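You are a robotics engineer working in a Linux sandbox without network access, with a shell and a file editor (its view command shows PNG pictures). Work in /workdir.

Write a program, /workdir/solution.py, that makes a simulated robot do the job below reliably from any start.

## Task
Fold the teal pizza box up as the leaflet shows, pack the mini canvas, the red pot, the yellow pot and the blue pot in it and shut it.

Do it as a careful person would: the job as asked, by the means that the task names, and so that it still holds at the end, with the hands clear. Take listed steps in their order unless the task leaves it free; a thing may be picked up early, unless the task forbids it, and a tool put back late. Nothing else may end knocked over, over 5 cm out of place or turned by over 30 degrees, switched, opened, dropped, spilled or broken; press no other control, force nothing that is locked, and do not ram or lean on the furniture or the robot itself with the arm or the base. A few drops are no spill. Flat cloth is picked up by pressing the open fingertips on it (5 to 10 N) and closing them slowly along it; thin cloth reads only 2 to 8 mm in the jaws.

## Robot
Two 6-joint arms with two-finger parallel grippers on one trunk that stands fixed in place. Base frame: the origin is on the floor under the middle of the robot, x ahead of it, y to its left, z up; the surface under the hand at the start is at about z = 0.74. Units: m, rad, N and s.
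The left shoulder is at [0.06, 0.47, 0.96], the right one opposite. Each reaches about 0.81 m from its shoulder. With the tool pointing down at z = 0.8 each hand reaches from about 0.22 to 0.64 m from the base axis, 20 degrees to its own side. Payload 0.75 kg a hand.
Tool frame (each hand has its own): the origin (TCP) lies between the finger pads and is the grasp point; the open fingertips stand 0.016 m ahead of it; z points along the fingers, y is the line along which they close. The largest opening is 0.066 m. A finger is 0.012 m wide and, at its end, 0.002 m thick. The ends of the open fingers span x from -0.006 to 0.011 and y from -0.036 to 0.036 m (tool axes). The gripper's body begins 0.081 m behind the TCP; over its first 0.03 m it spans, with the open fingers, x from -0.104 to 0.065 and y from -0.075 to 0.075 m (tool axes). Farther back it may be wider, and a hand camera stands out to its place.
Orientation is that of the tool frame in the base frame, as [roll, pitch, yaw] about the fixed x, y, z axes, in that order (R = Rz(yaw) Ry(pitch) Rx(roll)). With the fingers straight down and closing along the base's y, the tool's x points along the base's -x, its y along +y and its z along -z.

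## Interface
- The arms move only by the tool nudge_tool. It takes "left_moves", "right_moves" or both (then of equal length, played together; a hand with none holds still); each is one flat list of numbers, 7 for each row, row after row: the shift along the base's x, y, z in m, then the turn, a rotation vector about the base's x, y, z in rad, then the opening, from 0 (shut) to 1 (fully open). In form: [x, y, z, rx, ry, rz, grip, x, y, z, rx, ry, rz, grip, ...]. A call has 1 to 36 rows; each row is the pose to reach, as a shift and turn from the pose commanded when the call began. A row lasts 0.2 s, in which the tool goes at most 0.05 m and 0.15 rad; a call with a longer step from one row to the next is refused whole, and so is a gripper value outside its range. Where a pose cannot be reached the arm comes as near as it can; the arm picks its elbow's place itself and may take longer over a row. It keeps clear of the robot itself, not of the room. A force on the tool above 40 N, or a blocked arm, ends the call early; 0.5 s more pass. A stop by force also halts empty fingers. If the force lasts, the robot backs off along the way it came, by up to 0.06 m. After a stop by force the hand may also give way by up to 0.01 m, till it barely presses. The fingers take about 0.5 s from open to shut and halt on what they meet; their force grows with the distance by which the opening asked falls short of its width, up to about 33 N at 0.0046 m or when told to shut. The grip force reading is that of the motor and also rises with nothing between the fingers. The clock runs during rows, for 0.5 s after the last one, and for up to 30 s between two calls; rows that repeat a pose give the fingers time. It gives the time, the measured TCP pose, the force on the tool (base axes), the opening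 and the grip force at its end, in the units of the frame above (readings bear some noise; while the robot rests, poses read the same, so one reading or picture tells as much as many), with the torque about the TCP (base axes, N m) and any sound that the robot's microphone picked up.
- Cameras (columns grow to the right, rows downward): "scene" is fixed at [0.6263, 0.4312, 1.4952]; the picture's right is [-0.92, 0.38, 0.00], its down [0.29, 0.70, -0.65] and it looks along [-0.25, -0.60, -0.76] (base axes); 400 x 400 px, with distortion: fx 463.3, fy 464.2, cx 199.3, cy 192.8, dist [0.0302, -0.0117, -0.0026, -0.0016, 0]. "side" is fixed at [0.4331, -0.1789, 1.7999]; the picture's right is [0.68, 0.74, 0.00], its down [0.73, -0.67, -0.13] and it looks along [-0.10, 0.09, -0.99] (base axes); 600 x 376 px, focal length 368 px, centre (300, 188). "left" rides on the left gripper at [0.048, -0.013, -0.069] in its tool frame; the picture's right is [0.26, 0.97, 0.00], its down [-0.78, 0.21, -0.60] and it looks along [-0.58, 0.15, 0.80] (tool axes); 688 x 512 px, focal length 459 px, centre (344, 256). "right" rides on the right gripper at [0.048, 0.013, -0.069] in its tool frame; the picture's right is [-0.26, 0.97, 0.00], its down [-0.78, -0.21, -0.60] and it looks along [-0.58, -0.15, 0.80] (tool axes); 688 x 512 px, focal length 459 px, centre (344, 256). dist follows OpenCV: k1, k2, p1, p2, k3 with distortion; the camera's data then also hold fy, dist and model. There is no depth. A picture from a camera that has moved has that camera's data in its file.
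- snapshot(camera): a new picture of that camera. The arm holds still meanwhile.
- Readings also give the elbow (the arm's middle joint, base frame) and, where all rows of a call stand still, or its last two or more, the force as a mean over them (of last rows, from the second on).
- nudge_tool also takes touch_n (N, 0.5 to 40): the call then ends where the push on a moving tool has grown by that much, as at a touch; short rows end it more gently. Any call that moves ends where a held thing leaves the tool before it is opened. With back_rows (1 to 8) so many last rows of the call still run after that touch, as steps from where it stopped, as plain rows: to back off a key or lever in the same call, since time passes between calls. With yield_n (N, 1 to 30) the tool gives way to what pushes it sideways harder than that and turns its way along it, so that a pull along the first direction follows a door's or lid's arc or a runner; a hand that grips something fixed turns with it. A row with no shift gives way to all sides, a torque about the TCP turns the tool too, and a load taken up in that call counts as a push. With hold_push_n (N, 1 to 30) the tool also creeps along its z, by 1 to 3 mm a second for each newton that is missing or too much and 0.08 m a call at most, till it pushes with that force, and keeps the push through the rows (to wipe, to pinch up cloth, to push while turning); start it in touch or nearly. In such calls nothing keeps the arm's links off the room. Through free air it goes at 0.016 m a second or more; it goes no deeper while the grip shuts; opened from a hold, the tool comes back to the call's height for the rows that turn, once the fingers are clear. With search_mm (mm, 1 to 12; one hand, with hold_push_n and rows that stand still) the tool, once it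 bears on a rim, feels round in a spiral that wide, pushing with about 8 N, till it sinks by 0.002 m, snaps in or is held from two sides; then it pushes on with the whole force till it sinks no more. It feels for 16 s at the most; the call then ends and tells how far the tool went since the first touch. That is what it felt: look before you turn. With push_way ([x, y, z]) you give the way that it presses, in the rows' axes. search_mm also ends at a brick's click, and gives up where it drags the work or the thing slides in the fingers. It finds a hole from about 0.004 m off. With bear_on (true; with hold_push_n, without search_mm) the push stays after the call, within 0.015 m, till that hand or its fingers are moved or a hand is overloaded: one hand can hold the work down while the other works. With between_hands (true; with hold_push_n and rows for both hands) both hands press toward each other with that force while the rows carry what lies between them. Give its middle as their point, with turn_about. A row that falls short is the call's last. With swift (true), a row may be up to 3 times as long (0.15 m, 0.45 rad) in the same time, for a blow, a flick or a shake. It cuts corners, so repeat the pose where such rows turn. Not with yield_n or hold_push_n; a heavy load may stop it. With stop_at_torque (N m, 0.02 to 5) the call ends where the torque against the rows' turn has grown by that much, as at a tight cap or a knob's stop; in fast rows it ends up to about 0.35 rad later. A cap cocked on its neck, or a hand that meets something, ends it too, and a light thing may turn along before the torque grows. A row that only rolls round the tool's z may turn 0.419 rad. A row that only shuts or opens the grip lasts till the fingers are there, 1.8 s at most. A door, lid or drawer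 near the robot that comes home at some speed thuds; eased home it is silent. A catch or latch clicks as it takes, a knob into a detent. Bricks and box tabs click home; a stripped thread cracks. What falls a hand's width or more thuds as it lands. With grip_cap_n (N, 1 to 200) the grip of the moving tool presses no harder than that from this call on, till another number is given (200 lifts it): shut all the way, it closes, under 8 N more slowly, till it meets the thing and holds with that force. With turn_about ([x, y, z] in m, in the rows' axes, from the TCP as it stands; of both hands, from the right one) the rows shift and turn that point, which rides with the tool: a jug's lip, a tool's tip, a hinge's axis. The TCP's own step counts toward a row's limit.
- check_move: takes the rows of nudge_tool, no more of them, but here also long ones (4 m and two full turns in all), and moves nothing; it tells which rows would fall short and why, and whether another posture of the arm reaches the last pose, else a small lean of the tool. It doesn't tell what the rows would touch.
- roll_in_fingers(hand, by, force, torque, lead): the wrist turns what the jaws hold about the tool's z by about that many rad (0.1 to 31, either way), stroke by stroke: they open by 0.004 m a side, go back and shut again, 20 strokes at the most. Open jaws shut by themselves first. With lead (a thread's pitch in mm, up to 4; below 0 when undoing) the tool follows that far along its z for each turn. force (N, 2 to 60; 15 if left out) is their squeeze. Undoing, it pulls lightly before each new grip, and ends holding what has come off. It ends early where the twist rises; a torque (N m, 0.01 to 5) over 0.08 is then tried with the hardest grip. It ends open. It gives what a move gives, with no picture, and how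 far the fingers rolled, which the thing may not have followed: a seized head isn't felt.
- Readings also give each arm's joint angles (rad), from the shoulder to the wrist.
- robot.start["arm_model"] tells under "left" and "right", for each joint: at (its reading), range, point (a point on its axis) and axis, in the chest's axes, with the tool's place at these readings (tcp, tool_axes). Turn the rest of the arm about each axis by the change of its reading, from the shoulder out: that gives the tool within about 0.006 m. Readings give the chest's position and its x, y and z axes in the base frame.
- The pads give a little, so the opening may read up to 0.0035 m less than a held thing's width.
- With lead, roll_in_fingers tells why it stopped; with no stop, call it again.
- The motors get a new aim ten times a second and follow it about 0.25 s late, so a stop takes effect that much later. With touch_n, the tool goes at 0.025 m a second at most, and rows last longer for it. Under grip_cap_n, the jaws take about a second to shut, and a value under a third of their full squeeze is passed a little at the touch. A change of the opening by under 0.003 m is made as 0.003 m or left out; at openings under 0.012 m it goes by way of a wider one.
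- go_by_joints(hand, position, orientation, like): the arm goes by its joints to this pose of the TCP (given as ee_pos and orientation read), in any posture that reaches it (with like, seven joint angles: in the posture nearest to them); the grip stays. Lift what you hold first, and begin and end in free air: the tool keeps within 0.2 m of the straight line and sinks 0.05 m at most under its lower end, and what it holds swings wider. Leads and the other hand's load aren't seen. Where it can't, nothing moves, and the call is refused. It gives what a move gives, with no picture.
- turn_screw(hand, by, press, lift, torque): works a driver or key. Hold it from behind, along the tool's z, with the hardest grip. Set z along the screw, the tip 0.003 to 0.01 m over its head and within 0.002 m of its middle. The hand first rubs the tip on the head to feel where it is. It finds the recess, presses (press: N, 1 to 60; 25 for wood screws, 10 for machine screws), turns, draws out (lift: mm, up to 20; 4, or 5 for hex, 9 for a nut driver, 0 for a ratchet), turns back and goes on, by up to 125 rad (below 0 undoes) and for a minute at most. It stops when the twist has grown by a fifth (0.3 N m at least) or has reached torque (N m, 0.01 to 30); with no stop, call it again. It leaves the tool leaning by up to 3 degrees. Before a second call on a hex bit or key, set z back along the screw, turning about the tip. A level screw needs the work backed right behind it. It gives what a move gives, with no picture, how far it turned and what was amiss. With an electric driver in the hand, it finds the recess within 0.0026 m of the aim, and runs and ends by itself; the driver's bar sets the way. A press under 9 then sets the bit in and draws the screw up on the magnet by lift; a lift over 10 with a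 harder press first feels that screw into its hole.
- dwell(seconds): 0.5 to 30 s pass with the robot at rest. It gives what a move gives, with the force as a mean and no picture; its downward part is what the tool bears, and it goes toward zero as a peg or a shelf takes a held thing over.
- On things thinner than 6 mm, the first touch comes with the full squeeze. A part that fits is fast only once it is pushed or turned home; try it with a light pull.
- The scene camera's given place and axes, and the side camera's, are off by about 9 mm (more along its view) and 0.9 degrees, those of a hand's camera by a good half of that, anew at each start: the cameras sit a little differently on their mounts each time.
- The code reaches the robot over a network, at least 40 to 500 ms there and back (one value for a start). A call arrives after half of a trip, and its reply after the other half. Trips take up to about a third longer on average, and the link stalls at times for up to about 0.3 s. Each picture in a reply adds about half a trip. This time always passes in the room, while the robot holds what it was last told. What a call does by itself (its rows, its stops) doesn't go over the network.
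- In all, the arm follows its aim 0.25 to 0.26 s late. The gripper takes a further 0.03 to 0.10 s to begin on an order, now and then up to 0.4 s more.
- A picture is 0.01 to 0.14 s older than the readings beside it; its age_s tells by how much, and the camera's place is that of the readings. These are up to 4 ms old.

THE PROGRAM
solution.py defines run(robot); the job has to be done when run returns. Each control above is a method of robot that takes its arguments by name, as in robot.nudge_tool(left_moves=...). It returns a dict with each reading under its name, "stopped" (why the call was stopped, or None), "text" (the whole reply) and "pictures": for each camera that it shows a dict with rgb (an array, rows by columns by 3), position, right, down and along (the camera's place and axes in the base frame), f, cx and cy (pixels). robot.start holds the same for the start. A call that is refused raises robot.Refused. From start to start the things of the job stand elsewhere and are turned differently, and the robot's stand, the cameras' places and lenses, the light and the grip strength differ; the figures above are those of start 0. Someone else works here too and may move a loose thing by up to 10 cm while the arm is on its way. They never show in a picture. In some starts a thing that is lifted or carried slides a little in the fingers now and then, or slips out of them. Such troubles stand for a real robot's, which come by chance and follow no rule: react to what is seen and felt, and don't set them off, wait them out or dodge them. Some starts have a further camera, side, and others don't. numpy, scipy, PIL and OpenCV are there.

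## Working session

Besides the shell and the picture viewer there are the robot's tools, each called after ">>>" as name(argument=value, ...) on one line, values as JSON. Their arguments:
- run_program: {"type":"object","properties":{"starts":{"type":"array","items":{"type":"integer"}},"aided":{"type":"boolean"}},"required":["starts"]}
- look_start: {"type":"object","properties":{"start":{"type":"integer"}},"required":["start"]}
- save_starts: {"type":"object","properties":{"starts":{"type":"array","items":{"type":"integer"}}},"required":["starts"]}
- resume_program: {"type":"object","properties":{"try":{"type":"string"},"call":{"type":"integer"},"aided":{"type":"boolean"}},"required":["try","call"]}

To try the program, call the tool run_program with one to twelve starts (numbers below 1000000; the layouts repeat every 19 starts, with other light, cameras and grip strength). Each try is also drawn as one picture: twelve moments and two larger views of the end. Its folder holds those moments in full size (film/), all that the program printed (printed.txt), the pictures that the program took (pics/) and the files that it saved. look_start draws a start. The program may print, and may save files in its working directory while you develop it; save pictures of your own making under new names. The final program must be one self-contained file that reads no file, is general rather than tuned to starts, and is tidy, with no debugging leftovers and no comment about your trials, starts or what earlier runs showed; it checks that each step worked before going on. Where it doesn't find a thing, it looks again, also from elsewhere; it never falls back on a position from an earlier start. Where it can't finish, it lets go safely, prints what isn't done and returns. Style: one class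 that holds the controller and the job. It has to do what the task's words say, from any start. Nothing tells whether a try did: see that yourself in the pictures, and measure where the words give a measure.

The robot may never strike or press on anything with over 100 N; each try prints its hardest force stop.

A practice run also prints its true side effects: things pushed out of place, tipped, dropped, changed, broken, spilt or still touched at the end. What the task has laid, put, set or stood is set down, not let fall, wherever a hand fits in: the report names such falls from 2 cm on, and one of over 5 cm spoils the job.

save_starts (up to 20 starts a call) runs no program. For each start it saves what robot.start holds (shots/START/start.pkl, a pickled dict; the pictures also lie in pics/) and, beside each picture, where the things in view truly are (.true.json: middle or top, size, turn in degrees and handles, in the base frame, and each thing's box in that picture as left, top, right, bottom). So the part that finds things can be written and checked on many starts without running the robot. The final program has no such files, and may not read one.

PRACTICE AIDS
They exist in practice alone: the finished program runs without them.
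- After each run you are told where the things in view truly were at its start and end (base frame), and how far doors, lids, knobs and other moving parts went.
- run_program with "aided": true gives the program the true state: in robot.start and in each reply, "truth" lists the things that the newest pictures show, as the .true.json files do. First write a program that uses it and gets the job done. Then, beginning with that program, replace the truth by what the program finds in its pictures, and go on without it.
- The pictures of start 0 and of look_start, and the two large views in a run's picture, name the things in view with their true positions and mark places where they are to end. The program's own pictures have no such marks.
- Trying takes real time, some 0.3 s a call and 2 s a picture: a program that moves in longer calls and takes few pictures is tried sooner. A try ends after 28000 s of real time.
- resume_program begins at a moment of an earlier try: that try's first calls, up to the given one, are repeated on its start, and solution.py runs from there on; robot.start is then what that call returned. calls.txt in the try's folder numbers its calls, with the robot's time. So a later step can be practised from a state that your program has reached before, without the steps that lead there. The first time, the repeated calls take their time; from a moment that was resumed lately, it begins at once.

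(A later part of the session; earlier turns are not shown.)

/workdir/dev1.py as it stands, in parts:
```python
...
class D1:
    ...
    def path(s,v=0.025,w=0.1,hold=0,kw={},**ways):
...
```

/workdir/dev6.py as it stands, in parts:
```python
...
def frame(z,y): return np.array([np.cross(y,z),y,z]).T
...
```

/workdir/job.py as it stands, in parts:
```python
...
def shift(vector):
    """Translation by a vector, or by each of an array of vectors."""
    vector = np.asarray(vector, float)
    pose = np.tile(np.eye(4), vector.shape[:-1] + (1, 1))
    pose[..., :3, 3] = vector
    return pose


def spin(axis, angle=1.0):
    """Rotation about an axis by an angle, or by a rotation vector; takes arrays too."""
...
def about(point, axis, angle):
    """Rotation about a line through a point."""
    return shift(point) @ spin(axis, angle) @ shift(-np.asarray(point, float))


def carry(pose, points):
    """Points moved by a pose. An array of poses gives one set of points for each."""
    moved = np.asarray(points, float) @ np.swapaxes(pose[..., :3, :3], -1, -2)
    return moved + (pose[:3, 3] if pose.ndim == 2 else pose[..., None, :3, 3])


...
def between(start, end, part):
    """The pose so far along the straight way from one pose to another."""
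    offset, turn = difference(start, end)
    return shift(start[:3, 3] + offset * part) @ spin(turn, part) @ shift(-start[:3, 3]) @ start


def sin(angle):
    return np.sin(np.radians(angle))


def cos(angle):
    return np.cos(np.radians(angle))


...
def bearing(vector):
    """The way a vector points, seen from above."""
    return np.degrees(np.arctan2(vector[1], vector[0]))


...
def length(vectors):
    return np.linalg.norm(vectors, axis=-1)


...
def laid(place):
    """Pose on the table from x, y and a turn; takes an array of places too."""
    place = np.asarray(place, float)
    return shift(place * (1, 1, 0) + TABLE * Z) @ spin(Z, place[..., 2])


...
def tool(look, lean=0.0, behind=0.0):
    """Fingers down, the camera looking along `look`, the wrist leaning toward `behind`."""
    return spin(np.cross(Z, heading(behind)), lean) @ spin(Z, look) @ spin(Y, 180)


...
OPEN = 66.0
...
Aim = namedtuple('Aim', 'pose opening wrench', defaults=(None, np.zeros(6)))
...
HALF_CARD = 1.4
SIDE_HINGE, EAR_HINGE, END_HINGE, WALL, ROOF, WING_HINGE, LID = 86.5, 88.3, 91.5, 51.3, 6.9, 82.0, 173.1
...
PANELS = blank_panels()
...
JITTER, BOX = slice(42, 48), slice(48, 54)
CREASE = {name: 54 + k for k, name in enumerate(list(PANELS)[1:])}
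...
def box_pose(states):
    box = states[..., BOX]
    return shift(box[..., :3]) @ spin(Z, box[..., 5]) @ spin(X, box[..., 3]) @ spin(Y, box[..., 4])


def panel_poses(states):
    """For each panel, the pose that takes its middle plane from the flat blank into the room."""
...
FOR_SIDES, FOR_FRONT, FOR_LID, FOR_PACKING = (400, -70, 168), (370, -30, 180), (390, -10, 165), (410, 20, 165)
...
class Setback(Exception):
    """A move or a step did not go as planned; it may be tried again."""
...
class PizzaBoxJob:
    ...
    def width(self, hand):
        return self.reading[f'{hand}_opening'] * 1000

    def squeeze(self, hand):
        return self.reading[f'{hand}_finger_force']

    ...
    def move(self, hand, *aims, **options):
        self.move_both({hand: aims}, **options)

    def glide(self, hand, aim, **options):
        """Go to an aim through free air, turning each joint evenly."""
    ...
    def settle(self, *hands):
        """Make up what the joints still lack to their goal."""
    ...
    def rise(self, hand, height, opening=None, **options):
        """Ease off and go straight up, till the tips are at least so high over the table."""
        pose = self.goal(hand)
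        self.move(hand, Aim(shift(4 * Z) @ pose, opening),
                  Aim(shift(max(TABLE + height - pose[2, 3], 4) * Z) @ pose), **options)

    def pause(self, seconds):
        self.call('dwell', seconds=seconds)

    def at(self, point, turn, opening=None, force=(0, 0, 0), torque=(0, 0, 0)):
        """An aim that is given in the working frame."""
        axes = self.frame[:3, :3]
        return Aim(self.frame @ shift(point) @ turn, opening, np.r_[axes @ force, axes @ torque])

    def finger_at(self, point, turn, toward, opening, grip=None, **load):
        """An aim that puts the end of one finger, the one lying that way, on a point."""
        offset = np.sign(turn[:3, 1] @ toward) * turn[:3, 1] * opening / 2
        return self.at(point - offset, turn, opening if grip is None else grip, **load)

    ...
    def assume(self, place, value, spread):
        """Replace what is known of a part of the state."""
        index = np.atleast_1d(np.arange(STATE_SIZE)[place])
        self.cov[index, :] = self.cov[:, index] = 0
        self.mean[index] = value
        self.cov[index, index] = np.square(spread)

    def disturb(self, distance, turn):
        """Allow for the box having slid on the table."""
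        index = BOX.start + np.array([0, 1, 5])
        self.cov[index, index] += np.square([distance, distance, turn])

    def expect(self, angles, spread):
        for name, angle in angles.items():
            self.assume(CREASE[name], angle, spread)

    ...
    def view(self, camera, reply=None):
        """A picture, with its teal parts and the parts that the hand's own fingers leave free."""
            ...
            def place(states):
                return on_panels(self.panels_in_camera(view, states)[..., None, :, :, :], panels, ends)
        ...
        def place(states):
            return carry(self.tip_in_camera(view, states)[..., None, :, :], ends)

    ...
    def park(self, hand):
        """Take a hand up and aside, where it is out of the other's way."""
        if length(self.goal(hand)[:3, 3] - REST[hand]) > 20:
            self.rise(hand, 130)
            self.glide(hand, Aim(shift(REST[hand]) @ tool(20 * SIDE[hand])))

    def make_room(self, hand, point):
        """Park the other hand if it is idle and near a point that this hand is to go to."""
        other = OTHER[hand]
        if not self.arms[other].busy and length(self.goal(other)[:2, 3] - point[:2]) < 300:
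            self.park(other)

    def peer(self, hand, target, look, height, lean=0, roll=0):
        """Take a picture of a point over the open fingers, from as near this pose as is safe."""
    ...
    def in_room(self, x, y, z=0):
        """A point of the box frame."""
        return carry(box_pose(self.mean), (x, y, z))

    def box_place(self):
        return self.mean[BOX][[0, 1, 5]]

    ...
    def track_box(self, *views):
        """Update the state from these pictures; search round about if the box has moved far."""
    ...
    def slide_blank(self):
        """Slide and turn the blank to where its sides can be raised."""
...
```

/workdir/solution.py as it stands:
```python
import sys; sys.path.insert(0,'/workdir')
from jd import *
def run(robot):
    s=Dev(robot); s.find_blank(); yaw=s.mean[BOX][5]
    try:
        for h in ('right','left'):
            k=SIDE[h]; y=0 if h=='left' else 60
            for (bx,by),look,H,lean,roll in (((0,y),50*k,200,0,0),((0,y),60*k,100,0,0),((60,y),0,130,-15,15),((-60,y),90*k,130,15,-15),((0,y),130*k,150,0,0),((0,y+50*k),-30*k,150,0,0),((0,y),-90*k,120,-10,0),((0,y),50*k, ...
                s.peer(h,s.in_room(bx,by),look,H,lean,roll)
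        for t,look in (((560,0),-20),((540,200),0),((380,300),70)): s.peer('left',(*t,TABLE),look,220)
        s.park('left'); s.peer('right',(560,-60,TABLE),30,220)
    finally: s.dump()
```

View /workdir/v/a.png

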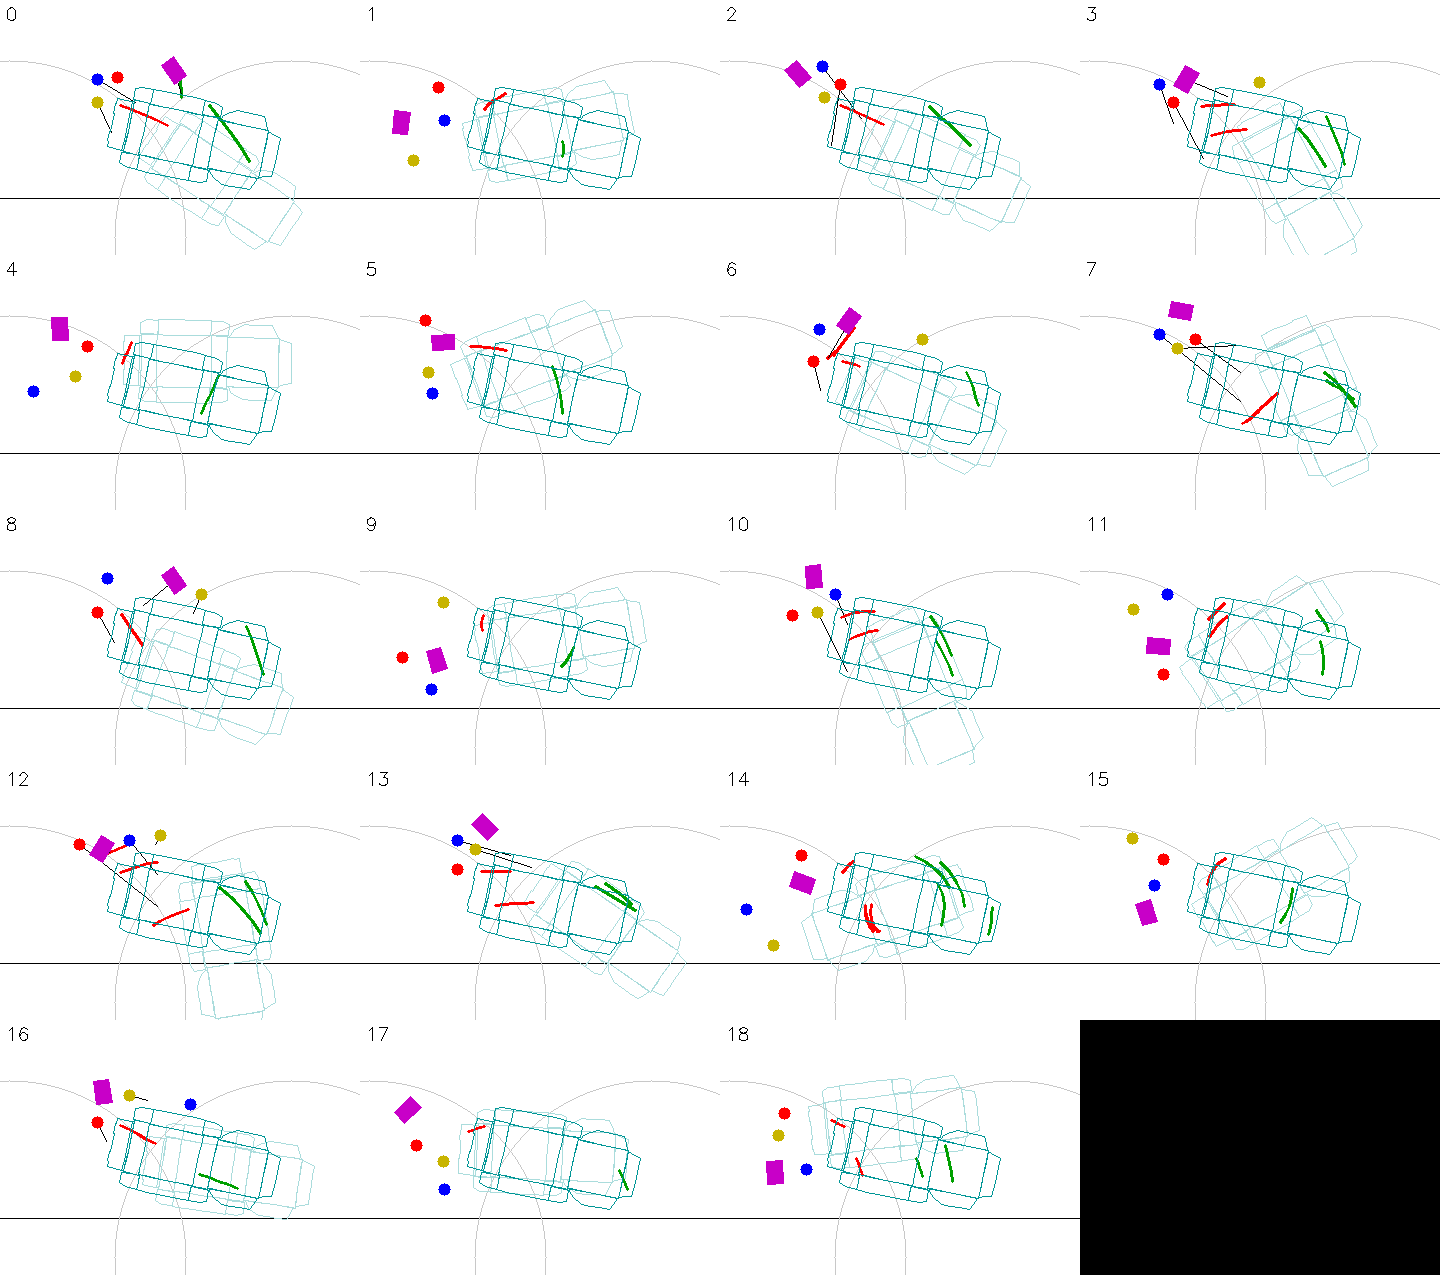

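```bash
cd /workdir; for r in 044 045 046 051 052 053 054; do echo "== $r"; tail -n +3 runs/${r}_start17/solution.py | cut -c1-330; done; for r in 046 051 053; do echo == $r; cut -c1-150 runs/${r}_start17/printed.txt | tail -22; done
```

```text
== 044
def run(robot):
    s=D5(robot,(42,101)); s.fix()
    s.over('right',0,30,top=150,f=6)
    s.over('right',0,30,top=150,f=6,dwell=20,start=0)
    s.over('right',0,30,top=155,f=12,start=0)
    s.over('right',0,30,top=160,f=16,start=0)
    s.over('right',0,30,top=165,f=20,start=0)
    s.over('right',0,30,top=172,f=24,start=0); s.up('right'); s.snap('scene')
== 045
def run(robot):
    s=D5(robot,(42,101)); s.fix()
    s.over('right',0,30,top=124,f=3)
    for d in (5,15,30,60): s.over('right',0,30,top=124,f=3,dwell=d,start=0)
    s.call('dwell',seconds=30); s.sh('free','right')
== 046
def run(robot):
    s=D5(robot,(42,101)); s.fix()
    s.over('right',0,30,top=152,f=7,dwell=10); s.up('right'); s.over('right',180,30,top=152,f=7,dwell=10,start=75); s.up('right'); s.unhold('left',120); s.fix()
    s.hold('right',0,120,tool(-90,30,90))
    s.ear('left',1,-1,-90,'',top=150,r=42,z=33); s.ear('left',-1,-1,90,'',top=150,r=42,z=33)
    s.path(left=s.W((0,-230,120),None,66)); s.unhold('right'); s.fix()
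    s.under()
    s.fix(); s.hold('right',0,55,tool(-90,30,90),jump=False); s.fix()
    s.front1(); s.path(left=s.F((0,-200,60),tool(180,50,270),hd(90),40))
    s.curl(((52,0,0,50,40),(70,5,4,50,50),(85,15,10,45,60),(90,40,12,30,66),(90,75,12,15,66),(90,90,35,5,None),(90,90,60,0,None),(90,90,78,0,None))); s.snap('right')
    s.front2(way=((-83,17,0,8),)); s.snap('right')
    s.path(left=s.F((0,-75,20),tool(180),hd(90),30),hold=2); s.sh('open','left')
== 051
def run(robot):
    s=D5(robot,(46,176)); s.fix()
    def st(tag):
        s.store(); x=[l for l in s.r['text'].split('\n') if not l.startswith(('left','right','chest','clock'))]; x and print(x)
        print(s.n,tag,s.loc('left').round(1),f"o{s.r['left_opening']*1000:.1f}/{s.r['left_finger_force']:.0f}",[s.ang(k) for k in('front wall','wall top','inner wall')],np.round(s.B.T@s.r['left_wrist_force']))
    P=lambda z,o,f=None:s.W((0,-87.5,z),tool(180),o,f)
    s.path(left=P(30,30)); s.settle('left',n=1); st('pre')
    s.path(left=P(30,0),hold=5,kw=dict(grip_cap_n=8)); st('shut')
    for z in (26,22,18):
        s.path(left=P(z,0,(0,0,-10)),hold=1,v=.005); st(f'down{z}')
    s.path(left=P(18,0,(0,0,-10)),hold=3,kw=dict(grip_cap_n=14)); st('14')
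    for z in (14,10):
        s.path(left=P(z,0,(0,0,-18)),hold=1,v=.005); st(f'down{z}')
    s.path(left=P(12,0)); s.path(left=P(12,30),hold=2); st('open'); s.up('left',80); st('up')
== 052
def run(robot):
    s=D5(robot,(51,188)); s.fix()
    def st(tag):
        s.store(); x=[l for l in s.r['text'].split('\n') if not l.startswith(('left','right','chest','clock'))]; x and print(x)
        print(s.n,tag,s.loc('left').round(1),f"o{s.r['left_opening']*1000:.1f}/{s.r['left_finger_force']:.0f}",[s.ang(k) for k in('front wall','wall top','inner wall')],np.round(s.B.T@s.r['left_wrist_force']))
    P=lambda z,f=None:s.W((0,-85,z),tool(90),0,f)
    s.path(left=P(75),hold=2); s.path(left=P(62)); s.settle('left',n=1); st('pre')
    for f in (3,8,14,20,26):
        s.path(left=P(54,(0,0,-f)),hold=2,v=.005); st(f'f{f}')
    s.up('left',100); st('up')
    s.snap('left')
== 053
def run(robot):
    s=D5(robot,(51,188)); s.fix()
    def st(tag):
        s.store(); x=[l for l in s.r['text'].split('\n') if not l.startswith(('left','right','chest','clock'))]; x and print(x)
        print(s.n,tag,s.loc('left').round(1),f"o{s.r['left_opening']*1000:.1f}/{s.r['left_finger_force']:.0f}",[s.ang(k) for k in('front wall','wall top','inner wall')],np.round(s.B.T@s.r['left_wrist_force']))
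    s.unhold('right',110); s.path(right=s.W((0,160,110)))
    P=lambda z,f=None:s.W((0,-85,z),tool(180),0,f)
    s.path(left=P(75),hold=2); s.path(left=P(62)); s.settle('left',n=1); st('pre')
    for f in (3,8,14,20,26):
        s.path(left=P(54,(0,0,-f)),hold=2,v=.005); st(f'f{f}')
    s.up('left',100); st('up')
    s.snap('left')
== 054
def run(robot):
    s=D6(robot,(53,198)); s.fix()
    s.grab(); s.path(left=s.tilted(0,8)); s.fix()
    s.ear('right',1,1,90,'',top=150,r=42,z=33); s.ear('right',-1,1,-90,'',top=150,r=42,z=33)
    s.fix(); s.raise_lid(); s.snap('scene'); s.snap('side')
== 046
126 ear l[ 65 -50  34] e[-1  2  1] o2/13 | 385,-35,742 177 t0 Rs=88 Rfe=150 Rbe=-12 Lbe=-11
129 ear l[ 43 -89 100] e[-1 -1  0] o30/0 | 385,-35,741 177 t0 Rs=88 Rfe=88 Rbe=-12 Lbe=-11
135 ear l[-67 -50  32] e[-1  1 -1] o2/13 | 385,-34,742 177 t0 Ls=90 Rfe=88 Lfe=149 Rbe=-12 Lbe=-11
138 ear l[-44 -87 100] e[1 0 0] o30/0 | 385,-34,741 177 t0 Ls=88 Rfe=88 Lfe=88 Rbe=-12 Lbe=-11
144 clamp r[ 86 -20  25] e[0 0 0] o2/19 | 383,-34,741 177 t0 Rs=90 Ls=88 Rfe=88 Lfe=88 Rbe=-12 Lbe=-11
148 pre l[  54 -212   35] e[0 1 0] o66/0 | 384,-34,741 177 t0 Rs=90 Ls=88 Rfe=88 Lfe=88 Rbe=-12 Lbe=-11
149 lift r[ 86 -21  49] e[ 0  0 -1] o2/19 | 383,-35,755 177 t6 Rs=84 Ls=87 Rfe=88 Lfe=88 Rbe=-12 Lbe=-11
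150 under l[  55 -165   35] e[2 1 1] o66/0 | 383,-35,755 177 t6 Rs=84 Ls=87 Rfe=88 Lfe=88 Rbe=-12 Lbe=-11
151 down r[ 89 -16  99] e[ 0  2 -1] o50/0 | 384,-32,746 177 t3 Rs=84 Ls=87 Rfe=88 Lfe=88 Rbe=-12 Lbe=-11
155 hold r[ 1 53  6] e[ 1 -1  1] o65/0 | 384,-33,741 177 t0 Rs=84 Ls=87 Rfe=88 Lfe=88 Rbe=-12 Lbe=-11 fw=6 top=3 iw=2
162 up l[ 51 -70  68] e[-4 -3  0] o66/0 | 384,-35,741 177 t0 Rs=84 Ls=87 Rfe=90 Lfe=90 Rbe=-12 Lbe=-11 fw=89
163 rest l[  56 -197   74] e[1 1 0] o66/0 | 384,-35,741 177 t0 Rs=84 Ls=87 Rfe=88 Lfe=88 Rbe=-12 Lbe=-11 fw=48
165 52,0,0 l[   1 -166   59] e[1 0 0] o40/0 | 384,-35,741 177 t0 Rs=84 Ls=87 Rfe=88 Lfe=88 fw=52 top=1 iw=1
166 70,5,4 l[   4 -133   73] e[4 4 1] o50/0 | 384,-35,741 177 t0 Rs=84 Ls=87 Rfe=88 Lfe=88 fw=75 top=2 iw=2
167 85,15,10 l[  9 -98  75] e[ 9 10  2] o60/0 | 384,-35,741 177 t0 Rs=84 Ls=87 Rfe=91 Lfe=90 fw=90 top=13 iw=11
168 90,40,12 l[  9 -84  64] e[ 9  7 -1] o66/0 | 384,-35,741 177 t0 Rs=84 Ls=87 Rfe=93 Lfe=92 fw=91 top=42 iw=14
169 90,75,12 l[  7 -79  48] e[ 7  3 -1] o66/0 | 384,-35,741 177 t0 Rs=87 Ls=88 Rfe=96 Lfe=91 fw=89 top=76 iw=13
170 90,90,35 l[  0 -80  33] e[ 0 -3  1] o41/1 | 384,-35,741 177 t0 Rs=90 Ls=90 Rfe=89 Lfe=89 fw=84 top=66 iw=66
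171 90,90,60 l[ -3 -89  21] e[-3 -7 -1] o30/2 | 384,-35,741 177 t0 Rs=90 Ls=90 Rfe=90 Lfe=90 fw=89 top=84 iw=81
172 90,90,78 l[ -2 -85  21] e[-2  1  3] o22/5 | 384,-34,741 177 t0 Rs=90 Ls=90 Rfe=90 Lfe=90 fw=89 top=83 iw=82
174 -83,17 l[ -2 -85  23] e[-2  2  6] o11/20 | 384,-33,741 177 t0 Rs=89 Ls=89 Rfe=90 Lfe=90 fw=90 top=70 iw=105
176 open l[  0 -89  20] e[0 1 0] o30/0 | 384,-33,741 177 t0 Rs=89 Ls=89 Rfe=90 Lfe=90 Rbe=-12 Lbe=-11 fw=90 top=70 iw=106
== 051
178 pre [ -0.5 -87.6  30.4] o29.8/0 [89.6, 69.8, 106.3] [-2.  1. -5.]
179 shut [ -0.7 -86.2  33. ] o10.9/8 [89.7, 70.0, 104.5] [-4.  4. -0.]
180 down26 [ -2.4 -86.2  29. ] o11.2/10 [89.6, 69.9, 105.3] [ 3. -5. 14.]
181 down22 [ -1.7 -85.4  26.1] o11.2/10 [89.6, 69.9, 105.4] [-3.  3. 15.]
182 down18 [ -1.8 -85.3  22.4] o11.5/11 [89.6, 69.9, 105.5] [-2.  2. 16.]
183 14 [ -1.9 -85.4  22.4] o10.9/12 [89.6, 69.9, 106.2] [ 1. -2. 16.]
184 down14 [ -0.4 -86.7  10.1] o8.6/16 [89.7, 78.3, 102.1] [-2.  3. 14.]
185 down10 [ -0.4 -86.7  10.1] o8.6/17 [89.7, 78.8, 101.6] [-3.  3. 19.]
187 open [ -0.6 -89.2  11.2] o29.6/0 [89.6, 78.2, 100.8] [-1.  2. -3.]
188 up [ -1.8 -86.3  78.2] o29.6/0 [89.6, 78.2, 100.8] [-0. -1. -5.]
== 053
192 pre [ -0.1 -85.9  62.3] o0.0/11 [89.6, 78.2, 100.8] [ 1. -1.  3.]
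193 f3 [  0.6 -85.8  55.6] o0.0/10 [89.6, 79.2, 99.8] [ 3. -4.  9.]
!! None ['heard: click, click']
['heard: click, click']
194 f8 [  0.1 -86.   55.6] o0.0/10 [89.6, 80.4, 98.7] [ 2. -1. 14.]
195 f14 [ -0.1 -86.1  55.6] o0.0/10 [89.5, 80.5, 98.6] [ 2. -2. 19.]
196 f20 [ -0.2 -86.6  55.3] o0.0/10 [89.6, 81.1, 98.0] [ 3. -2. 23.]
197 f26 [  0.2 -86.6  54.6] o0.0/10 [89.5, 81.9, 97.2] [ 4. -4. 27.]
198 up [  0.2 -77.9  98.5] o0.0/10 [89.5, 82.1, 97.0] [-0.  1. -6.]
```

```bash
cd /workdir; cat > src/f_fold.py <<'E'
    # --------------------------------------------------------------------------- folding

    def inspect(self, *sights):
        """Look at the box from these sights (hand, x, y, look, height) and work in its frame."""
        views = [self.peer(hand, self.in_room(x, y, 20), self.box_place()[2] + look, height)
                 for hand, x, y, look, height in sights]
        self.track_box(*views)
        self.frame = box_pose(self.mean)
        return views

    def hold(self, hand, x, y, turn):
        """Keep the box in place under the open fingertips."""
        height = 3.5 + 4.8 * abs(turn[2, 0])
        self.glide(hand, self.at((x, y, 100), turn, OPEN))
        self.move(hand, self.at((x, y, 12), turn))
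        self.settle(hand)
        self.move(hand, self.at((x, y, height + 1), turn, force=-2 * Z),
                  self.at((x, y, height), turn, force=-20 * Z), step=6)
        self.arms[hand].busy = True

    def release(self, hand):
        self.arms[hand].busy = False
        self.rise(hand, 110)

    def clamp(self, hand, aim, name, thickness, force):
        """Shut the jaws on a panel and make sure that it is between them."""
        self.move(hand, aim._replace(opening=0), wait=4, grip_cap_n=force)
        if not 0.9 < self.width(hand) < thickness + 3:
            raise Setback(f'the {name} is not in the jaws')

    def lift_side(self, name):
        """Work a flat side up: one fingertip stays on the base while the other lifts its edge.

        The edge slips off a fingertip at a steep roll, but the crease keeps a little of every
        lift, so that each grip is deeper than the last, until the jaws can shut on the side.
        """
        hand, outward = 'right', PANELS[name].outward
        inner = outward * (SIDE_HINGE - 7) + Y * (25 - 45 * outward[0])
        level, wide = 9.0, 65.0

        def aim(roll, span, grip=None, push=20, height=4.5, yaw=0):
            turn = spin(Z, yaw) @ tool(-90, roll, bearing(-outward))
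            lever = 14 * turn[:3, 2] - np.sign(turn[:3, 1] @ outward) * turn[:3, 1] * span / 2
            torque = np.clip((roll - level - 1.5) / 4, 0, 1) * np.cross(lever, -push * Z)
            return self.finger_at(inner + height * Z, turn, -outward, span, grip and max(grip, 0),
                                  force=-push * Z, torque=torque)

        def arc(start, end, *spans, **load):
            return [aim(roll, *spans, **load) for roll in np.linspace(start, end, int(abs(end - start) / 5) + 2)[1:]]

        def tipping():
            return self.reading[f'{hand}_torque'] @ self.frame[:3, :3] @ np.cross(Z, outward)

        roll = -1.5
        self.make_room(hand, carry(self.frame, inner))
        self.glide(hand, aim(roll, wide, push=0, height=80))
        self.move(hand, aim(roll, wide, push=0, height=12))
        self.settle(hand)
        self.move(hand, aim(roll, wide, push=2, height=5), aim(roll, wide), step=6)
        while tipping() < 0 and roll < 4:
            roll += 1.5
            self.move(hand, aim(roll, wide))
        while tipping() > -0.15 and roll > -9:
            roll -= 0.7
            self.move(hand, aim(roll, wide))
        level, lifts, risen = roll + 0.4, 0, max(self.angle(name), 0)
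        for _ in range(16):
            roll, span = level + 1.2 * (risen > 3), 8.5 + WALL * cos(risen)
            self.move(hand, aim(roll, wide), aim(roll, span, span - 9), wait=2, grip_cap_n=10 if risen < 15 else 15)
            for _ in range(3):
                if self.squeeze(hand) <= 6:
                    self.move(hand, aim(roll, self.width(hand) - 3, self.width(hand) - 9), wait=2)
            span = self.width(hand)
            inset = span - WALL * cos(risen)
            if lifts and risen < 12 and inset < 3:
                self.move(hand, aim(roll, span, wide), aim(roll, wide), aim(roll, wide, push=0, height=8))
                inner = inner - outward * (6 - inset)
                self.move(hand, aim(roll, wide, push=0, height=8), aim(roll, wide, push=2, height=5), aim(roll, wide))
                continue
            gain = 3 if risen > 24 else 0
            while gain > 2.5 and span >= 8:
                self.move(hand, aim(roll, span - 1, span - 9, yaw=7), aim(roll, span - 3, span - 12, yaw=-7),
                          aim(roll, span - 4, span - 12), turn=8)
                gain, span = span - self.width(hand), self.width(hand)
            if span < 8:
                break
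            top = (9, 12, 14, 18, 26, 46)[min(lifts, 5)]
            parts = np.linspace(0, 1, top // 5 + 2)[1:]
            spans = span - 7 * (1 - cos(top)) * parts ** 2
            self.move(hand, *(aim(roll + top * part, now, now - 9) for part, now in zip(parts, spans)), turn=4.6)
            if self.squeeze(hand) > 3 or (risen > 24 and self.width(hand) < span - 12):
                rest, span = max(risen, 0.57 * (risen + 1.1 * top - 12)), self.width(hand)
                back, risen, lifts = roll + rest - risen + 2.5, rest, lifts + 1
                self.move(hand, *arc(roll + top, back, span, span - 9),
                          *(aim(back, now, push=12) for now in np.linspace(span, wide, 4)[1:]),
                          *arc(back, level + 1, wide))
            else:
                risen, lifts = max(risen - 2, 0), max(lifts - 1, 0)
                self.move(hand, *[aim(roll + top, span, wide, push=12)] * 2,
                          *arc(roll + top, roll + 8, span, wide, push=12),
                          aim(roll + 8, wide), *arc(roll + 8, level + 1, wide))
        else:
            self.expect({name: risen}, 10)
            raise Setback(f'the {name} does not come up')
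        level, inner = -5, outward * (SIDE_HINGE - HALF_CARD) + inner * Y
        self.move(hand, *arc(1, 46, 3, 0, push=6))
        self.move(hand, *arc(46, 0, 3, 0, push=4))
        self.move(hand, aim(0, 45, push=0, height=9))
        self.rise(hand, 90)
        self.expect({name: 62}, 8)

    def set_side(self, name):
        """Push a raised side far over with one finger, so that it springs back to upright."""
        hand, outward = 'right', PANELS[name].outward

        def aim(angle, push=0, room=0):
            along, normal = outward * cos(angle) + Z * sin(angle), Z * cos(angle) - outward * sin(angle)
            point = (outward * (SIDE_HINGE + (WALL - 38) * max(cos(angle), 0)) + 30 * Y + HALF_CARD * Z
                     + 38 * along - (2 + room) * normal)
            return self.finger_at(point, tool(-90), outward, OPEN, force=push * normal)

        start = aim(np.clip(self.angle(name) - 7, 45, 70), room=8)
        self.glide(hand, start._replace(pose=shift(70 * Z) @ start.pose))
        self.move(hand, start)
        self.settle(hand)
        self.move(hand, *(aim(angle, np.interp(angle, (65, 110, 136, 152), (0, 3, 3, 7)))
                          for angle in np.linspace(65, 152, 8)), step=15, wait=2)
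        self.pause(9)
        self.move(hand, *(aim(angle, np.interp(angle, (85, 125), (0, 3))) for angle in (135, 118, 101, 85)),
                  aim(70, room=5), step=20)
        self.rise(hand, 100)
        self.expect({name: 87}, 6)
        self.expect({name.replace('side', end): -11 for end in ('front ear', 'back ear')}, 3)

    def fold_sides(self):
        sides = ('left side', 'right side')
        for name in sides:
            if self.angle(name) < 45:
                self.slide_blank(FOR_SIDES, 14, 5)
                x = PANELS[name].outward[0] * 90
                self.inspect(('right', x, 40, -135, 150), ('right', x, -30, -90, 90))
                self.lift_side(name)
                self.disturb(4, 2)
        self.inspect(('right', 0, 0, -90, 170), ('left', 0, -60, 120, 170))
        if min(map(self.angle, sides)) < 40:
            raise Setback('a side has not come up')
        self.park('right')
        self.hold('left', 0, -172, tool(90, 25, 270))
        for name in sides:
            if self.angle(name) < 82:
                self.set_side(name)
        self.release('left')
        self.disturb(3, 1)
        self.inspect(('right', 0, 0, -90, 170), ('left', 0, -60, 120, 170))
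        if min(map(self.angle, sides)) < 80:
            raise Setback('a side does not stay upright')

    def on_panel(self, name, grip, angles):
        """Where a pose on a panel of the flat blank gets to, with some creases at other angles."""
        state = self.mean.copy()
        for crease, angle in angles.items():
            state[CREASE[crease]] = angle
        return panel_poses(state)[list(PANELS).index(name)] @ grip

    def fold_ear(self, hand, name):
        """Clamp an ear from above and swing it far round, so that it springs back to square."""
        side = PANELS[name].parent
        x, y = PANELS[side].outward[0], PANELS[name].outward[1]
        grip = jaws((x * (SIDE_HINGE + 32), y * (EAR_HINGE + 42), 0), -x * X, -y * Z * x * x)

        def aim(angle, opening, lift=0):
            return Aim(shift(lift * Z) @ self.on_panel(name, grip, {side: 90, name: angle}), opening)

        start = self.angle(name)
        self.glide(hand, aim(start, 50, 70))
        self.move(hand, aim(start, 50))
        self.settle(hand)
        self.clamp(hand, aim(start, 0), name, 3, 12)
        self.move(hand, *(aim(angle, 0) for angle in np.linspace(start, 150, 16)), turn=8)
        self.pause(7)
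        held = self.width(hand) > 0.9
        self.move(hand, *(aim(angle, 0) for angle in np.linspace(150, 90, 7)), turn=8)
        self.move(hand, aim(90, 30), wait=1)
        self.rise(hand, 100)
        self.expect({name: 88 if held else 50}, 4 if held else 25)
        if not held:
            raise Setback(f'the {name} has slipped from the jaws')

    def fold_front_ears(self):
        self.slide_blank(FOR_FRONT, 9, 3)
        self.inspect(('right', 0, 60, -120, 140), ('left', -50, -100, 150, 150), ('left', 40, -100, 90, 110))
        self.park('left')
        self.hold('right', 0, 120, tool(-90, 30, 90))
        for name in ('right front ear', 'left front ear'):
            if self.angle(name) < 78:
                self.fold_ear('left', name)
        self.release('right')
        self.disturb(3, 1)

    def raise_front_wall(self):
        """Tip the blank by a side, slide a finger under its front and push the wall upright."""
        def side_aim(tilt, opening, lift=0, push=0):
            tipped = about(-SIDE_HINGE * X, -Y, tilt) @ shift((SIDE_HINGE, 30, 18 + lift)) @ tool(90)
            return self.at(np.zeros(3), tipped, opening, force=-push * Z)

        def finger(reach, angle, lean):
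            point = (60, -END_HINGE - reach * cos(angle), HALF_CARD + reach * sin(angle))
            return self.finger_at(point, tool(180, lean, 270), -Y, OPEN)

        self.inspect(('right', 40, 0, -120, 130), ('left', 30, -130, 130, 140))
        self.park('left')
        self.glide('right', side_aim(0, 45, 85))
        self.move('right', side_aim(0, 45))
        self.settle('right')
        self.clamp('right', side_aim(0, 0), 'right side', 3, 25)
        self.arms['right'].busy, self.arms['right'].unload = True, side_aim(0, 0)
        self.glide('left', finger(170, 30, 58))
        self.move('left', finger(135, 11.5, 58))
        self.settle('left')
        self.move('right', side_aim(9, 0), side_aim(18, 0))
        self.move('left', finger(92, 17, 58), grip_cap_n=200)
        self.move('right', side_aim(9, 0), side_aim(0, 0), side_aim(0, 0, push=18))
        self.move('left', *(finger(*way) for way in ((75, 30, 58), (60, 45, 58), (48, 65, 52), (44, 85, 48), (44, 93, 45))),
                  step=12)
        self.pause(4)
        self.move('left', *(finger(*way) for way in ((44, 80, 48), (48, 55, 52), (60, 35, 58), (130, 25, 58))))
        self.move('right', side_aim(0, 0), side_aim(0, 30), wait=1)
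        self.arms['right'].unload = None
        self.release('right')
        self.expect({'front wall': 48}, 8)
        self.expect({'wall top': 1, 'inner wall': 1}, 2)
        self.disturb(5, 3)

    def curl_front_wall(self):
        """Push the wall top and the inner wall over with one finger, the other backing the wall."""
        def aim(wall, top, inner, lean, opening):
            def way(angle):
                return Z * sin(angle) - Y * cos(angle)

            normal = way(wall + top + inner + 90)
            point = (HALF_CARD * Z - END_HINGE * Y + 51 * way(wall) + ROOF * way(wall + top)
                     + 36 * way(wall + top + inner) - 2 * normal)
            opening = opening or np.clip(point[1] + 95 + max(point[2] - 38, 0), 10, OPEN)
            return self.finger_at(point, tool(180, lean, 270), Y, opening, force=4.4 * min(1, top / 14) * normal)

        self.park('left')
        self.hold('right', 0, 55, tool(-90, 30, 90))
        start = self.finger_at((0, -200, 55), tool(180, 50, 270), Y, 40)
        self.glide('left', start._replace(pose=shift(50 * Z - 20 * self.frame[:3, 1]) @ start.pose))
        self.move('left', start)
        for way in ((52, 0, 0, 50, 40), (70, 5, 4, 50, 50), (85, 15, 10, 45, 60), (90, 40, 12, 30, 66),
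                    (90, 75, 12, 15, 66), (90, 90, 35, 5, None), (90, 90, 60, 0, None), (90, 90, 78, 0, None)):
            self.move('left', aim(*way), step=12, grip_cap_n=200)
        self.expect({'front wall': 90, 'wall top': 75, 'inner wall': 100}, 3)

    def latch_front_wall(self):
        """Draw the doubled wall down between the jaws and press on its top till the tabs click."""
        def aim(y, height, opening, push=0):
            return self.at((0, y, height), tool(180), opening, force=-push * Z)

        self.sounds = ''
        self.move('left', aim(-87.5, 24, 0), wait=3, grip_cap_n=14)
        if not 6 < self.width('left') < 16:
            raise Setback('the front wall is not in the jaws')
        for _ in range(3):
            self.move('left', aim(-87.5, 20, 0, 10), aim(-87.5, 14, 0, 18), aim(-87.5, 10, 0, 18), step=4, wait=2)
            if self.width('left') < 9.6:
                break
            self.move('left', aim(-87.5, 14, 0), aim(-87.5, 14, 22), aim(-87.5, 26, 22), aim(-87.5, 26, 0), wait=3)
        self.move('left', aim(-87.5, 12, 0), aim(-87.5, 12, 30), wait=2)
        self.move('left', aim(-87.5, 75, 30))
        self.release('right')
        self.move('right', self.at((0, 170, 110), tool(-90, 30, 90)))
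        self.move('left', aim(-85.5, 75, 0), aim(-85.5, 62, 0), wait=1)
        self.settle('left')
        self.move('left', aim(-85.5, 54, 0, 3), aim(-85.5, 54, 0, 20), step=4, wait=3)
        self.move('left', aim(-85.5, 56, 0), aim(-85.5, 100, 0))
        self.expect({'front wall': 89.5, 'wall top': 82, 'inner wall': 97}, 1)
        self.disturb(3, 1)
        if 'click' not in self.sounds:
            raise Setback('the tabs have not clicked')

    def fold_front_wall(self):
        if self.angle('front wall') < 30:
            self.raise_front_wall()
        self.inspect(('right', 0, 0, -120, 160), ('left', 0, -120, 150, 150))
        if self.angle('front wall') < 30:
            raise Setback('the front wall has not come up')
        self.curl_front_wall()
        self.latch_front_wall()

    def front_grip(self, opening, push=0, lift=0):
        """The aim at which the left hand holds the box by its front wall."""
        return self.at((0, -88, 22 + lift), tool(180), opening, force=-push * Z)

    def grab_front(self):
        self.glide('left', self.front_grip(40, lift=75))
        self.move('left', self.front_grip(40))
        self.settle('left')
        self.clamp('left', self.front_grip(0), 'front wall', 9, 22)
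        self.arms['left'].busy = True
        self.carry_box(self.box_place())

    def carry_box(self, place, tilt=0):
        """Slide the box to a place by its front wall and tip it up over its front edge."""
        start, tilted = self.frame, self.mean[BOX][3]
        end = laid(place) @ about(-93 * Y, X, tilt)
        level = start @ about(-93 * Y, X, -tilted)
        aims = []
        for part in (0.25, 0.5, 0.75, 1):
            self.frame = between(level, laid(place), part) @ about(-93 * Y, X, tilted + part * (tilt - tilted))
            aims.append(self.front_grip(0, 2 if part < 1 else 8))
        self.arms['left'].unload = Aim(laid(place) @ np.linalg.inv(end) @ aims[-1].pose)
        self.move('left', *aims, step=12, turn=4)
        self.mean[BOX] = *end[:3, 3], tilt, 0, place[2]
        self.disturb(2, 1 + length(level[:3, 3] - end[:3, 3]) / 25)
        self.assume(slice(BOX.start + 2, BOX.start + 5), self.mean[BOX][2:5], (4, 2.5, 1) if tilt else (0.3, 0.1, 0.1))

    def drop_front(self):
        self.move('left', self.front_grip(0), self.front_grip(28), wait=1)
        self.arms['left'].unload = None
        self.release('left')

    def fold_back_ears(self):
        self.inspect(('right', 0, 90, -120, 150), ('left', 0, -80, 130, 130))
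        self.grab_front()
        for name in ('right back ear', 'left back ear'):
            if self.angle(name) < 78:
                self.fold_ear('right', name)

    def watch_lid(self):
        """Look at the lid from above, while the left hand holds the box."""
        self.park('right')
        target = self.on_panel('lid', shift(250 * Y), {})[:3, 3]
        self.track_box(self.view('scene'), self.peer('right', target, self.box_place()[2] - 150, 170))

    def swing(self, name, grip, crease, angles, back):
        """Clamp a panel, turn a crease to an angle, hold it there and let go at a second one."""
        def aim(angle, opening, away=0):
            return Aim(self.on_panel(name, grip @ shift(-away * Z), {crease: angle}), opening)

        def arc(start, end):
            return [aim(angle, 0) for angle in np.linspace(start, end, int(abs(end - start) / 8) + 2)]

        start, (top, rest) = self.angle(crease), angles
        self.glide('right', aim(start, OPEN, back))
        self.move('right', aim(start, OPEN))
        self.settle('right')
        self.clamp('right', aim(start, 0), name, 3, 25)
        yield
        self.move('right', *arc(self.angle(crease), top), turn=8)
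        self.pause(7)
        held = self.width('right') > 0.9
        self.move('right', *arc(top, rest), turn=8)
        self.move('right', aim(rest, 30), wait=1)
        self.move('right', aim(rest, 30, back))
        self.expect({crease: rest}, 5 if held else 25)
        if not held:
            raise Setback(f'the {name} has slipped from the jaws')

E
python3 - <<'E'
import numpy as np,sys
sys.path.insert(0,'/workdir')
from job import *
import dev6
# check the dev grips in terms of jaws(point, z, y)
for sx,sy,look in((1,-1,-90),(-1,-1,90),(1,1,90),(-1,1,-90)):
    R=tool(look)[:3,:3]; S=spin(np.cross(sx*X,Z),90)[:3,:3]; print(sx,sy,(S.T@R).round().T[1:])
E
tail -n +3 runs/057_start17/solution.py runs/058_start17/solution.py runs/060_start17/solution.py; cut -c1-140 runs/057_start17/printed.txt runs/060_start17/printed.txt;  cut -c1-140 runs/054_start17/printed.txt | tail -9
```

```text
1 -1 [[ 0.  0. -1.]
 [-1. -0. -0.]]
-1 -1 [[-0.  0. -1.]
 [ 1.  0. -0.]]
1 1 [[-0.  0.  1.]
 [-1.  0. -0.]]
-1 1 [[ 0.  0.  1.]
 [ 1. -0. -0.]]
==> runs/057_start17/solution.py <==
def run(robot):
    s=D6(robot,(54,232)); s.fix()
    s.path(right=s.W((0,340,310),tool(180,40,90)))
    s.turn(.38,-.02,165); s.tip_up(20); b=33
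    s.wing(1,-1,b,b); s.snap('side')
    s.wing(-1,1,b,b); s.snap('side')

==> runs/058_start17/solution.py <==
def run(robot):
    s=D6(robot,(57,265)); s.c=np.array([.38,-.018,.74]); s.B=Rz(rad(165))
    s.path(right=s.W((0,260,350),tool(180,30,90)))
    s.path(left=[s.tilted(10,8),s.tilted(0,8)]); s.sh('down','left'); s.fix(); print(s.beta())
    s.flap(30,30); s.snap('side'); s.snap('scene')

==> runs/060_start17/solution.py <==
def run(robot):
    s=D6(robot,(58,282)); s.fix()
    s.shut(); s.snap('scene')
234 turn l[  0 -87  20] e[ 2 -1 -2] o9/18 | 380,-18,741 166 t0 Rs=89 Ls=90 Lfe=90 Rbe=89 Lbe=88 fw=90 top=82 iw=98 bw=33
235 tip l[ -1 -89  20] e[ 1 -3 -2] o9/19 | 379,-8,769 165 t17 Rs=89 Ls=90 Lfe=90 Rbe=89 Lbe=88 fw=90 top=82 iw=98 bw=32
beta (np.float64(32.10423469123356), 'lid flap')
238 at r[106 203 193] e[ 1 -1  0] o66/0 | 379,-7,769 165 t17 lid=-1 Rw=1 flap=1
239 clamp r[107 201 194] e[ 1 -3  2] o2/30 | 379,-7,769 165 t17 lid=-1 Rw=-0 flap=1
241 w30 b33 r[104 193 201] e[ 1 -1  1] o2/30 | 379,-7,769 165 t18 lid=0 Rw=27 flap=1
242 w60 b33 r[ 95 186 207] e[ 2 -1  1] o2/30 | 379,-7,769 165 t18 lid=0 Rw=57 flap=1
243 w90 b33 r[ 82 184 209] e[ 0 -1  1] o2/30 | 379,-7,769 165 t18 lid=1 Rw=87 flap=1
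244 w120 b32 r[ 70 187 207] e[ 0 -1  1] o2/30 | 379,-7,770 165 t18 lid=2 Rw=118 Lw=1 flap=1
245 w150 b32 r[ 59 197 200] e[ 3  0 -1] o2/30 | 378,-5,770 164 t18 lid=-2 Rw=145 Lw=1 flap=-35
246 dwell r[ 59 197 200] e[ 3  0 -1] o2/30 | 378,-5,770 164 t18 lid=-2 Rw=146 Lw=1 flap=-35
249 rest b31 r[ 77 207 326] e[ 0  1 -2] o30/0 | 379,-5,769 164 t18 Rw=86 flap=-18
253 at r[-110  205  193] e[0 0 0] o66/0 | 379,-4,769 164 t17 lid=-2 Lw=1 flap=-18
254 clamp r[-110  205  191] e[ 1 -1 -2] o2/30 | 379,-4,769 164 t17 lid=-1 Lw=0 flap=-18
256 w30 b34 r[-108  196  200] e[-1  0 -1] o2/30 | 379,-4,769 164 t18 lid=-1 Lw=28 flap=-18
257 w60 b34 r[-98 188 207] e[-1 -1  1] o2/30 | 380,-4,769 164 t18 lid=0 Lw=58 flap=-18
258 w90 b33 r[-85 186 209] e[ 0 -1  1] o2/30 | 380,-4,769 164 t18 lid=0 Rw=86 Lw=89 flap=-18
259 w120 b33 r[-70 188 207] e[ 0 -1  1] o2/30 | 380,-5,769 165 t18 lid=0 Rw=86 Lw=119 flap=-18
260 w150 b32 r[-62 198 199] e[-1  1 -2] o2/30 | 380,-5,769 165 t18 lid=-0 Rw=86 Lw=147 flap=-37
261 dwell r[-61 199 200] e[-1  1 -2] o2/30 | 381,-5,770 165 t18 lid=-0 Rw=86 Lw=147 flap=-37
264 rest b33 r[-82 206 326] e[ 1  0 -2] o30/0 | 380,-4,769 165 t17 lid=-0 Lw=87 flap=-19
284 roof l[  1 -86  56] e[ 1 -2  2] o0/0 | 382,-14,741 165 t0 top=81 lid=-0 Rw=86 Lw=87 flap=69
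286 behind r[  0 311  46] e[1 0 2] o66/0 | 382,-13,741 165 t0 top=82 lid=-0 Rw=86 Lw=87 flap=69
287 45 r[  1 258 122] e[ 1 -1  2] o66/0 | 382,-13,741 165 t0 top=82 bw=46 lid=1 Rw=86 Lw=87 flap=69
288 70 r[  1 184 165] e[ 2 -1  1] o66/0 | 382,-13,742 165 t0 top=82 bw=67 lid=4 Rw=86 Lw=87 flap=69
289 90 r[  1 119 164] e[ 1 -1  2] o66/0 | 382,-13,742 165 t0 top=82 bw=85 lid=7 Rw=86 Lw=87 flap=69
290 110 r[  1  77 139] e[1 0 1] o38/0 | 382,-13,742 165 t0 top=82 bw=90 lid=19 Rw=86 Lw=87 flap=69
291 130 r[ -1  40 120] e[-1  1  1] o0/24 | 382,-13,742 165 t0 top=83 bw=90 lid=39 Rw=86 Lw=87 flap=69
292 145 r[ -1  27 104] e[-1 -1  3] o0/23 | 382,-13,741 165 t0 top=83 bw=90 lid=53 Rw=87 Lw=87 flap=68
293 158 r[ 0 18 90] e[ 0 -1  5] o0/23 | 382,-13,741 165 t0 top=83 bw=90 lid=65 Rw=87 Lw=88 flap=69
294 ready l[   2 -102   91] e[ 1  1 -1] o0/0 | 383,-12,741 165 t0 top=83 bw=90 lid=66 Rw=87 Lw=88 flap=68
295 tuck l[  1 -59  93] e[ 1  0 -5] o0/0 | 385,-5,741 166 t0 top=83 bw=90 lid=61 Rw=87 Lw=88 flap=125
296 in l[  3 -61  62] e[4 5 0] o0/0 r[ 1 19 75] e[ 0 -4  6] o0/24 | 385,-5,741 166 t0 top=83 bw=86 lid=79 Rw=87 Lw=88 flap=127
297 out l[  -3 -131  100] e[ 0 -1  0] o0/0 | 384,-5,741 166 t0 top=83 bw=86 lid=81 Rw=88 Lw=88 flap=92
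298 down r[ 2 17 52] e[ 3  2 -3] o0/24 | 381,-10,741 166 t0 top=83 bw=88 lid=94 Rw=88 Lw=88
300 free r[  1  15 113] e[ 2  0 -2] o0/24 | 381,-10,741 167 t0 top=83 bw=89 lid=94 Rw=88 Lw=88 flap=86
301 later r[  0  13 116] e[ 2 -2  2] o0/23 | 381,-10,741 167 t0 top=83 bw=89 lid=94 Rw=88 Lw=88 flap=86
217 ear r[-66  53  33] e[-1  1  0] o2/13 | 381,-25,742 178 t0 Rs=89 Ls=89 Rfe=90 Lfe=90 Rbe=89 Lbe=149 fw=90 top=82 iw=98
220 ear r[-44  90  99] e[ 0  1 -1] o30/0 | 381,-25,741 178 t0 Rs=89 Ls=90 Rfe=90 Lfe=90 Rbe=89 Lbe=88 fw=90 top=82 iw=98
221 tilt l[  1 -89  20] e[ 2 -1 -2] o9/19 | 380,-20,762 178 t13 Rs=89 Ls=90 Rfe=90 Lfe=90 Rbe=89 Lbe=88 fw=90 top=82 iw=98 bw=-2
224 under r[  1 312  59] e[ 2 -1  1] o66/0 | 380,-19,762 178 t13 Rs=89 Ls=90 Rfe=90 Lfe=90 fw=90 top=82 iw=98
225 20 r[  4 297 106] e[1 0 0] o66/0 l[  2 -87  20] e[-1 -5 -2] o9/19 | 384,-19,742 178 t1 Rs=89 Ls=90 Rfe=90 Lfe=90 fw=90 top=82 iw=98 lid=
226 45 r[  5 241 186] e[ 2  0 -2] o66/0 | 384,-19,744 178 t1 Rs=89 Ls=90 Rfe=90 Lfe=90 fw=90 top=82 iw=98 lid=14
227 70 r[  4 153 236] e[ 1  1 -1] o66/0 | 384,-19,744 178 t2 Rs=89 Ls=90 Rfe=90 Lfe=90 fw=90 top=82 iw=98 lid=12
228 92 r[  3  62 245] e[ 1  1 -1] o66/0 | 384,-19,742 178 t1 Rs=89 Ls=90 Rfe=90 Lfe=90 fw=90 top=82 iw=98 lid=12
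230 rest r[  4 291 218] e[ 0  0 -1] o66/0 | 385,-20,741 178 t0 Rs=89 Ls=90 Rfe=90 Lfe=90 Lbe=88 fw=90 top=82 iw=98
```

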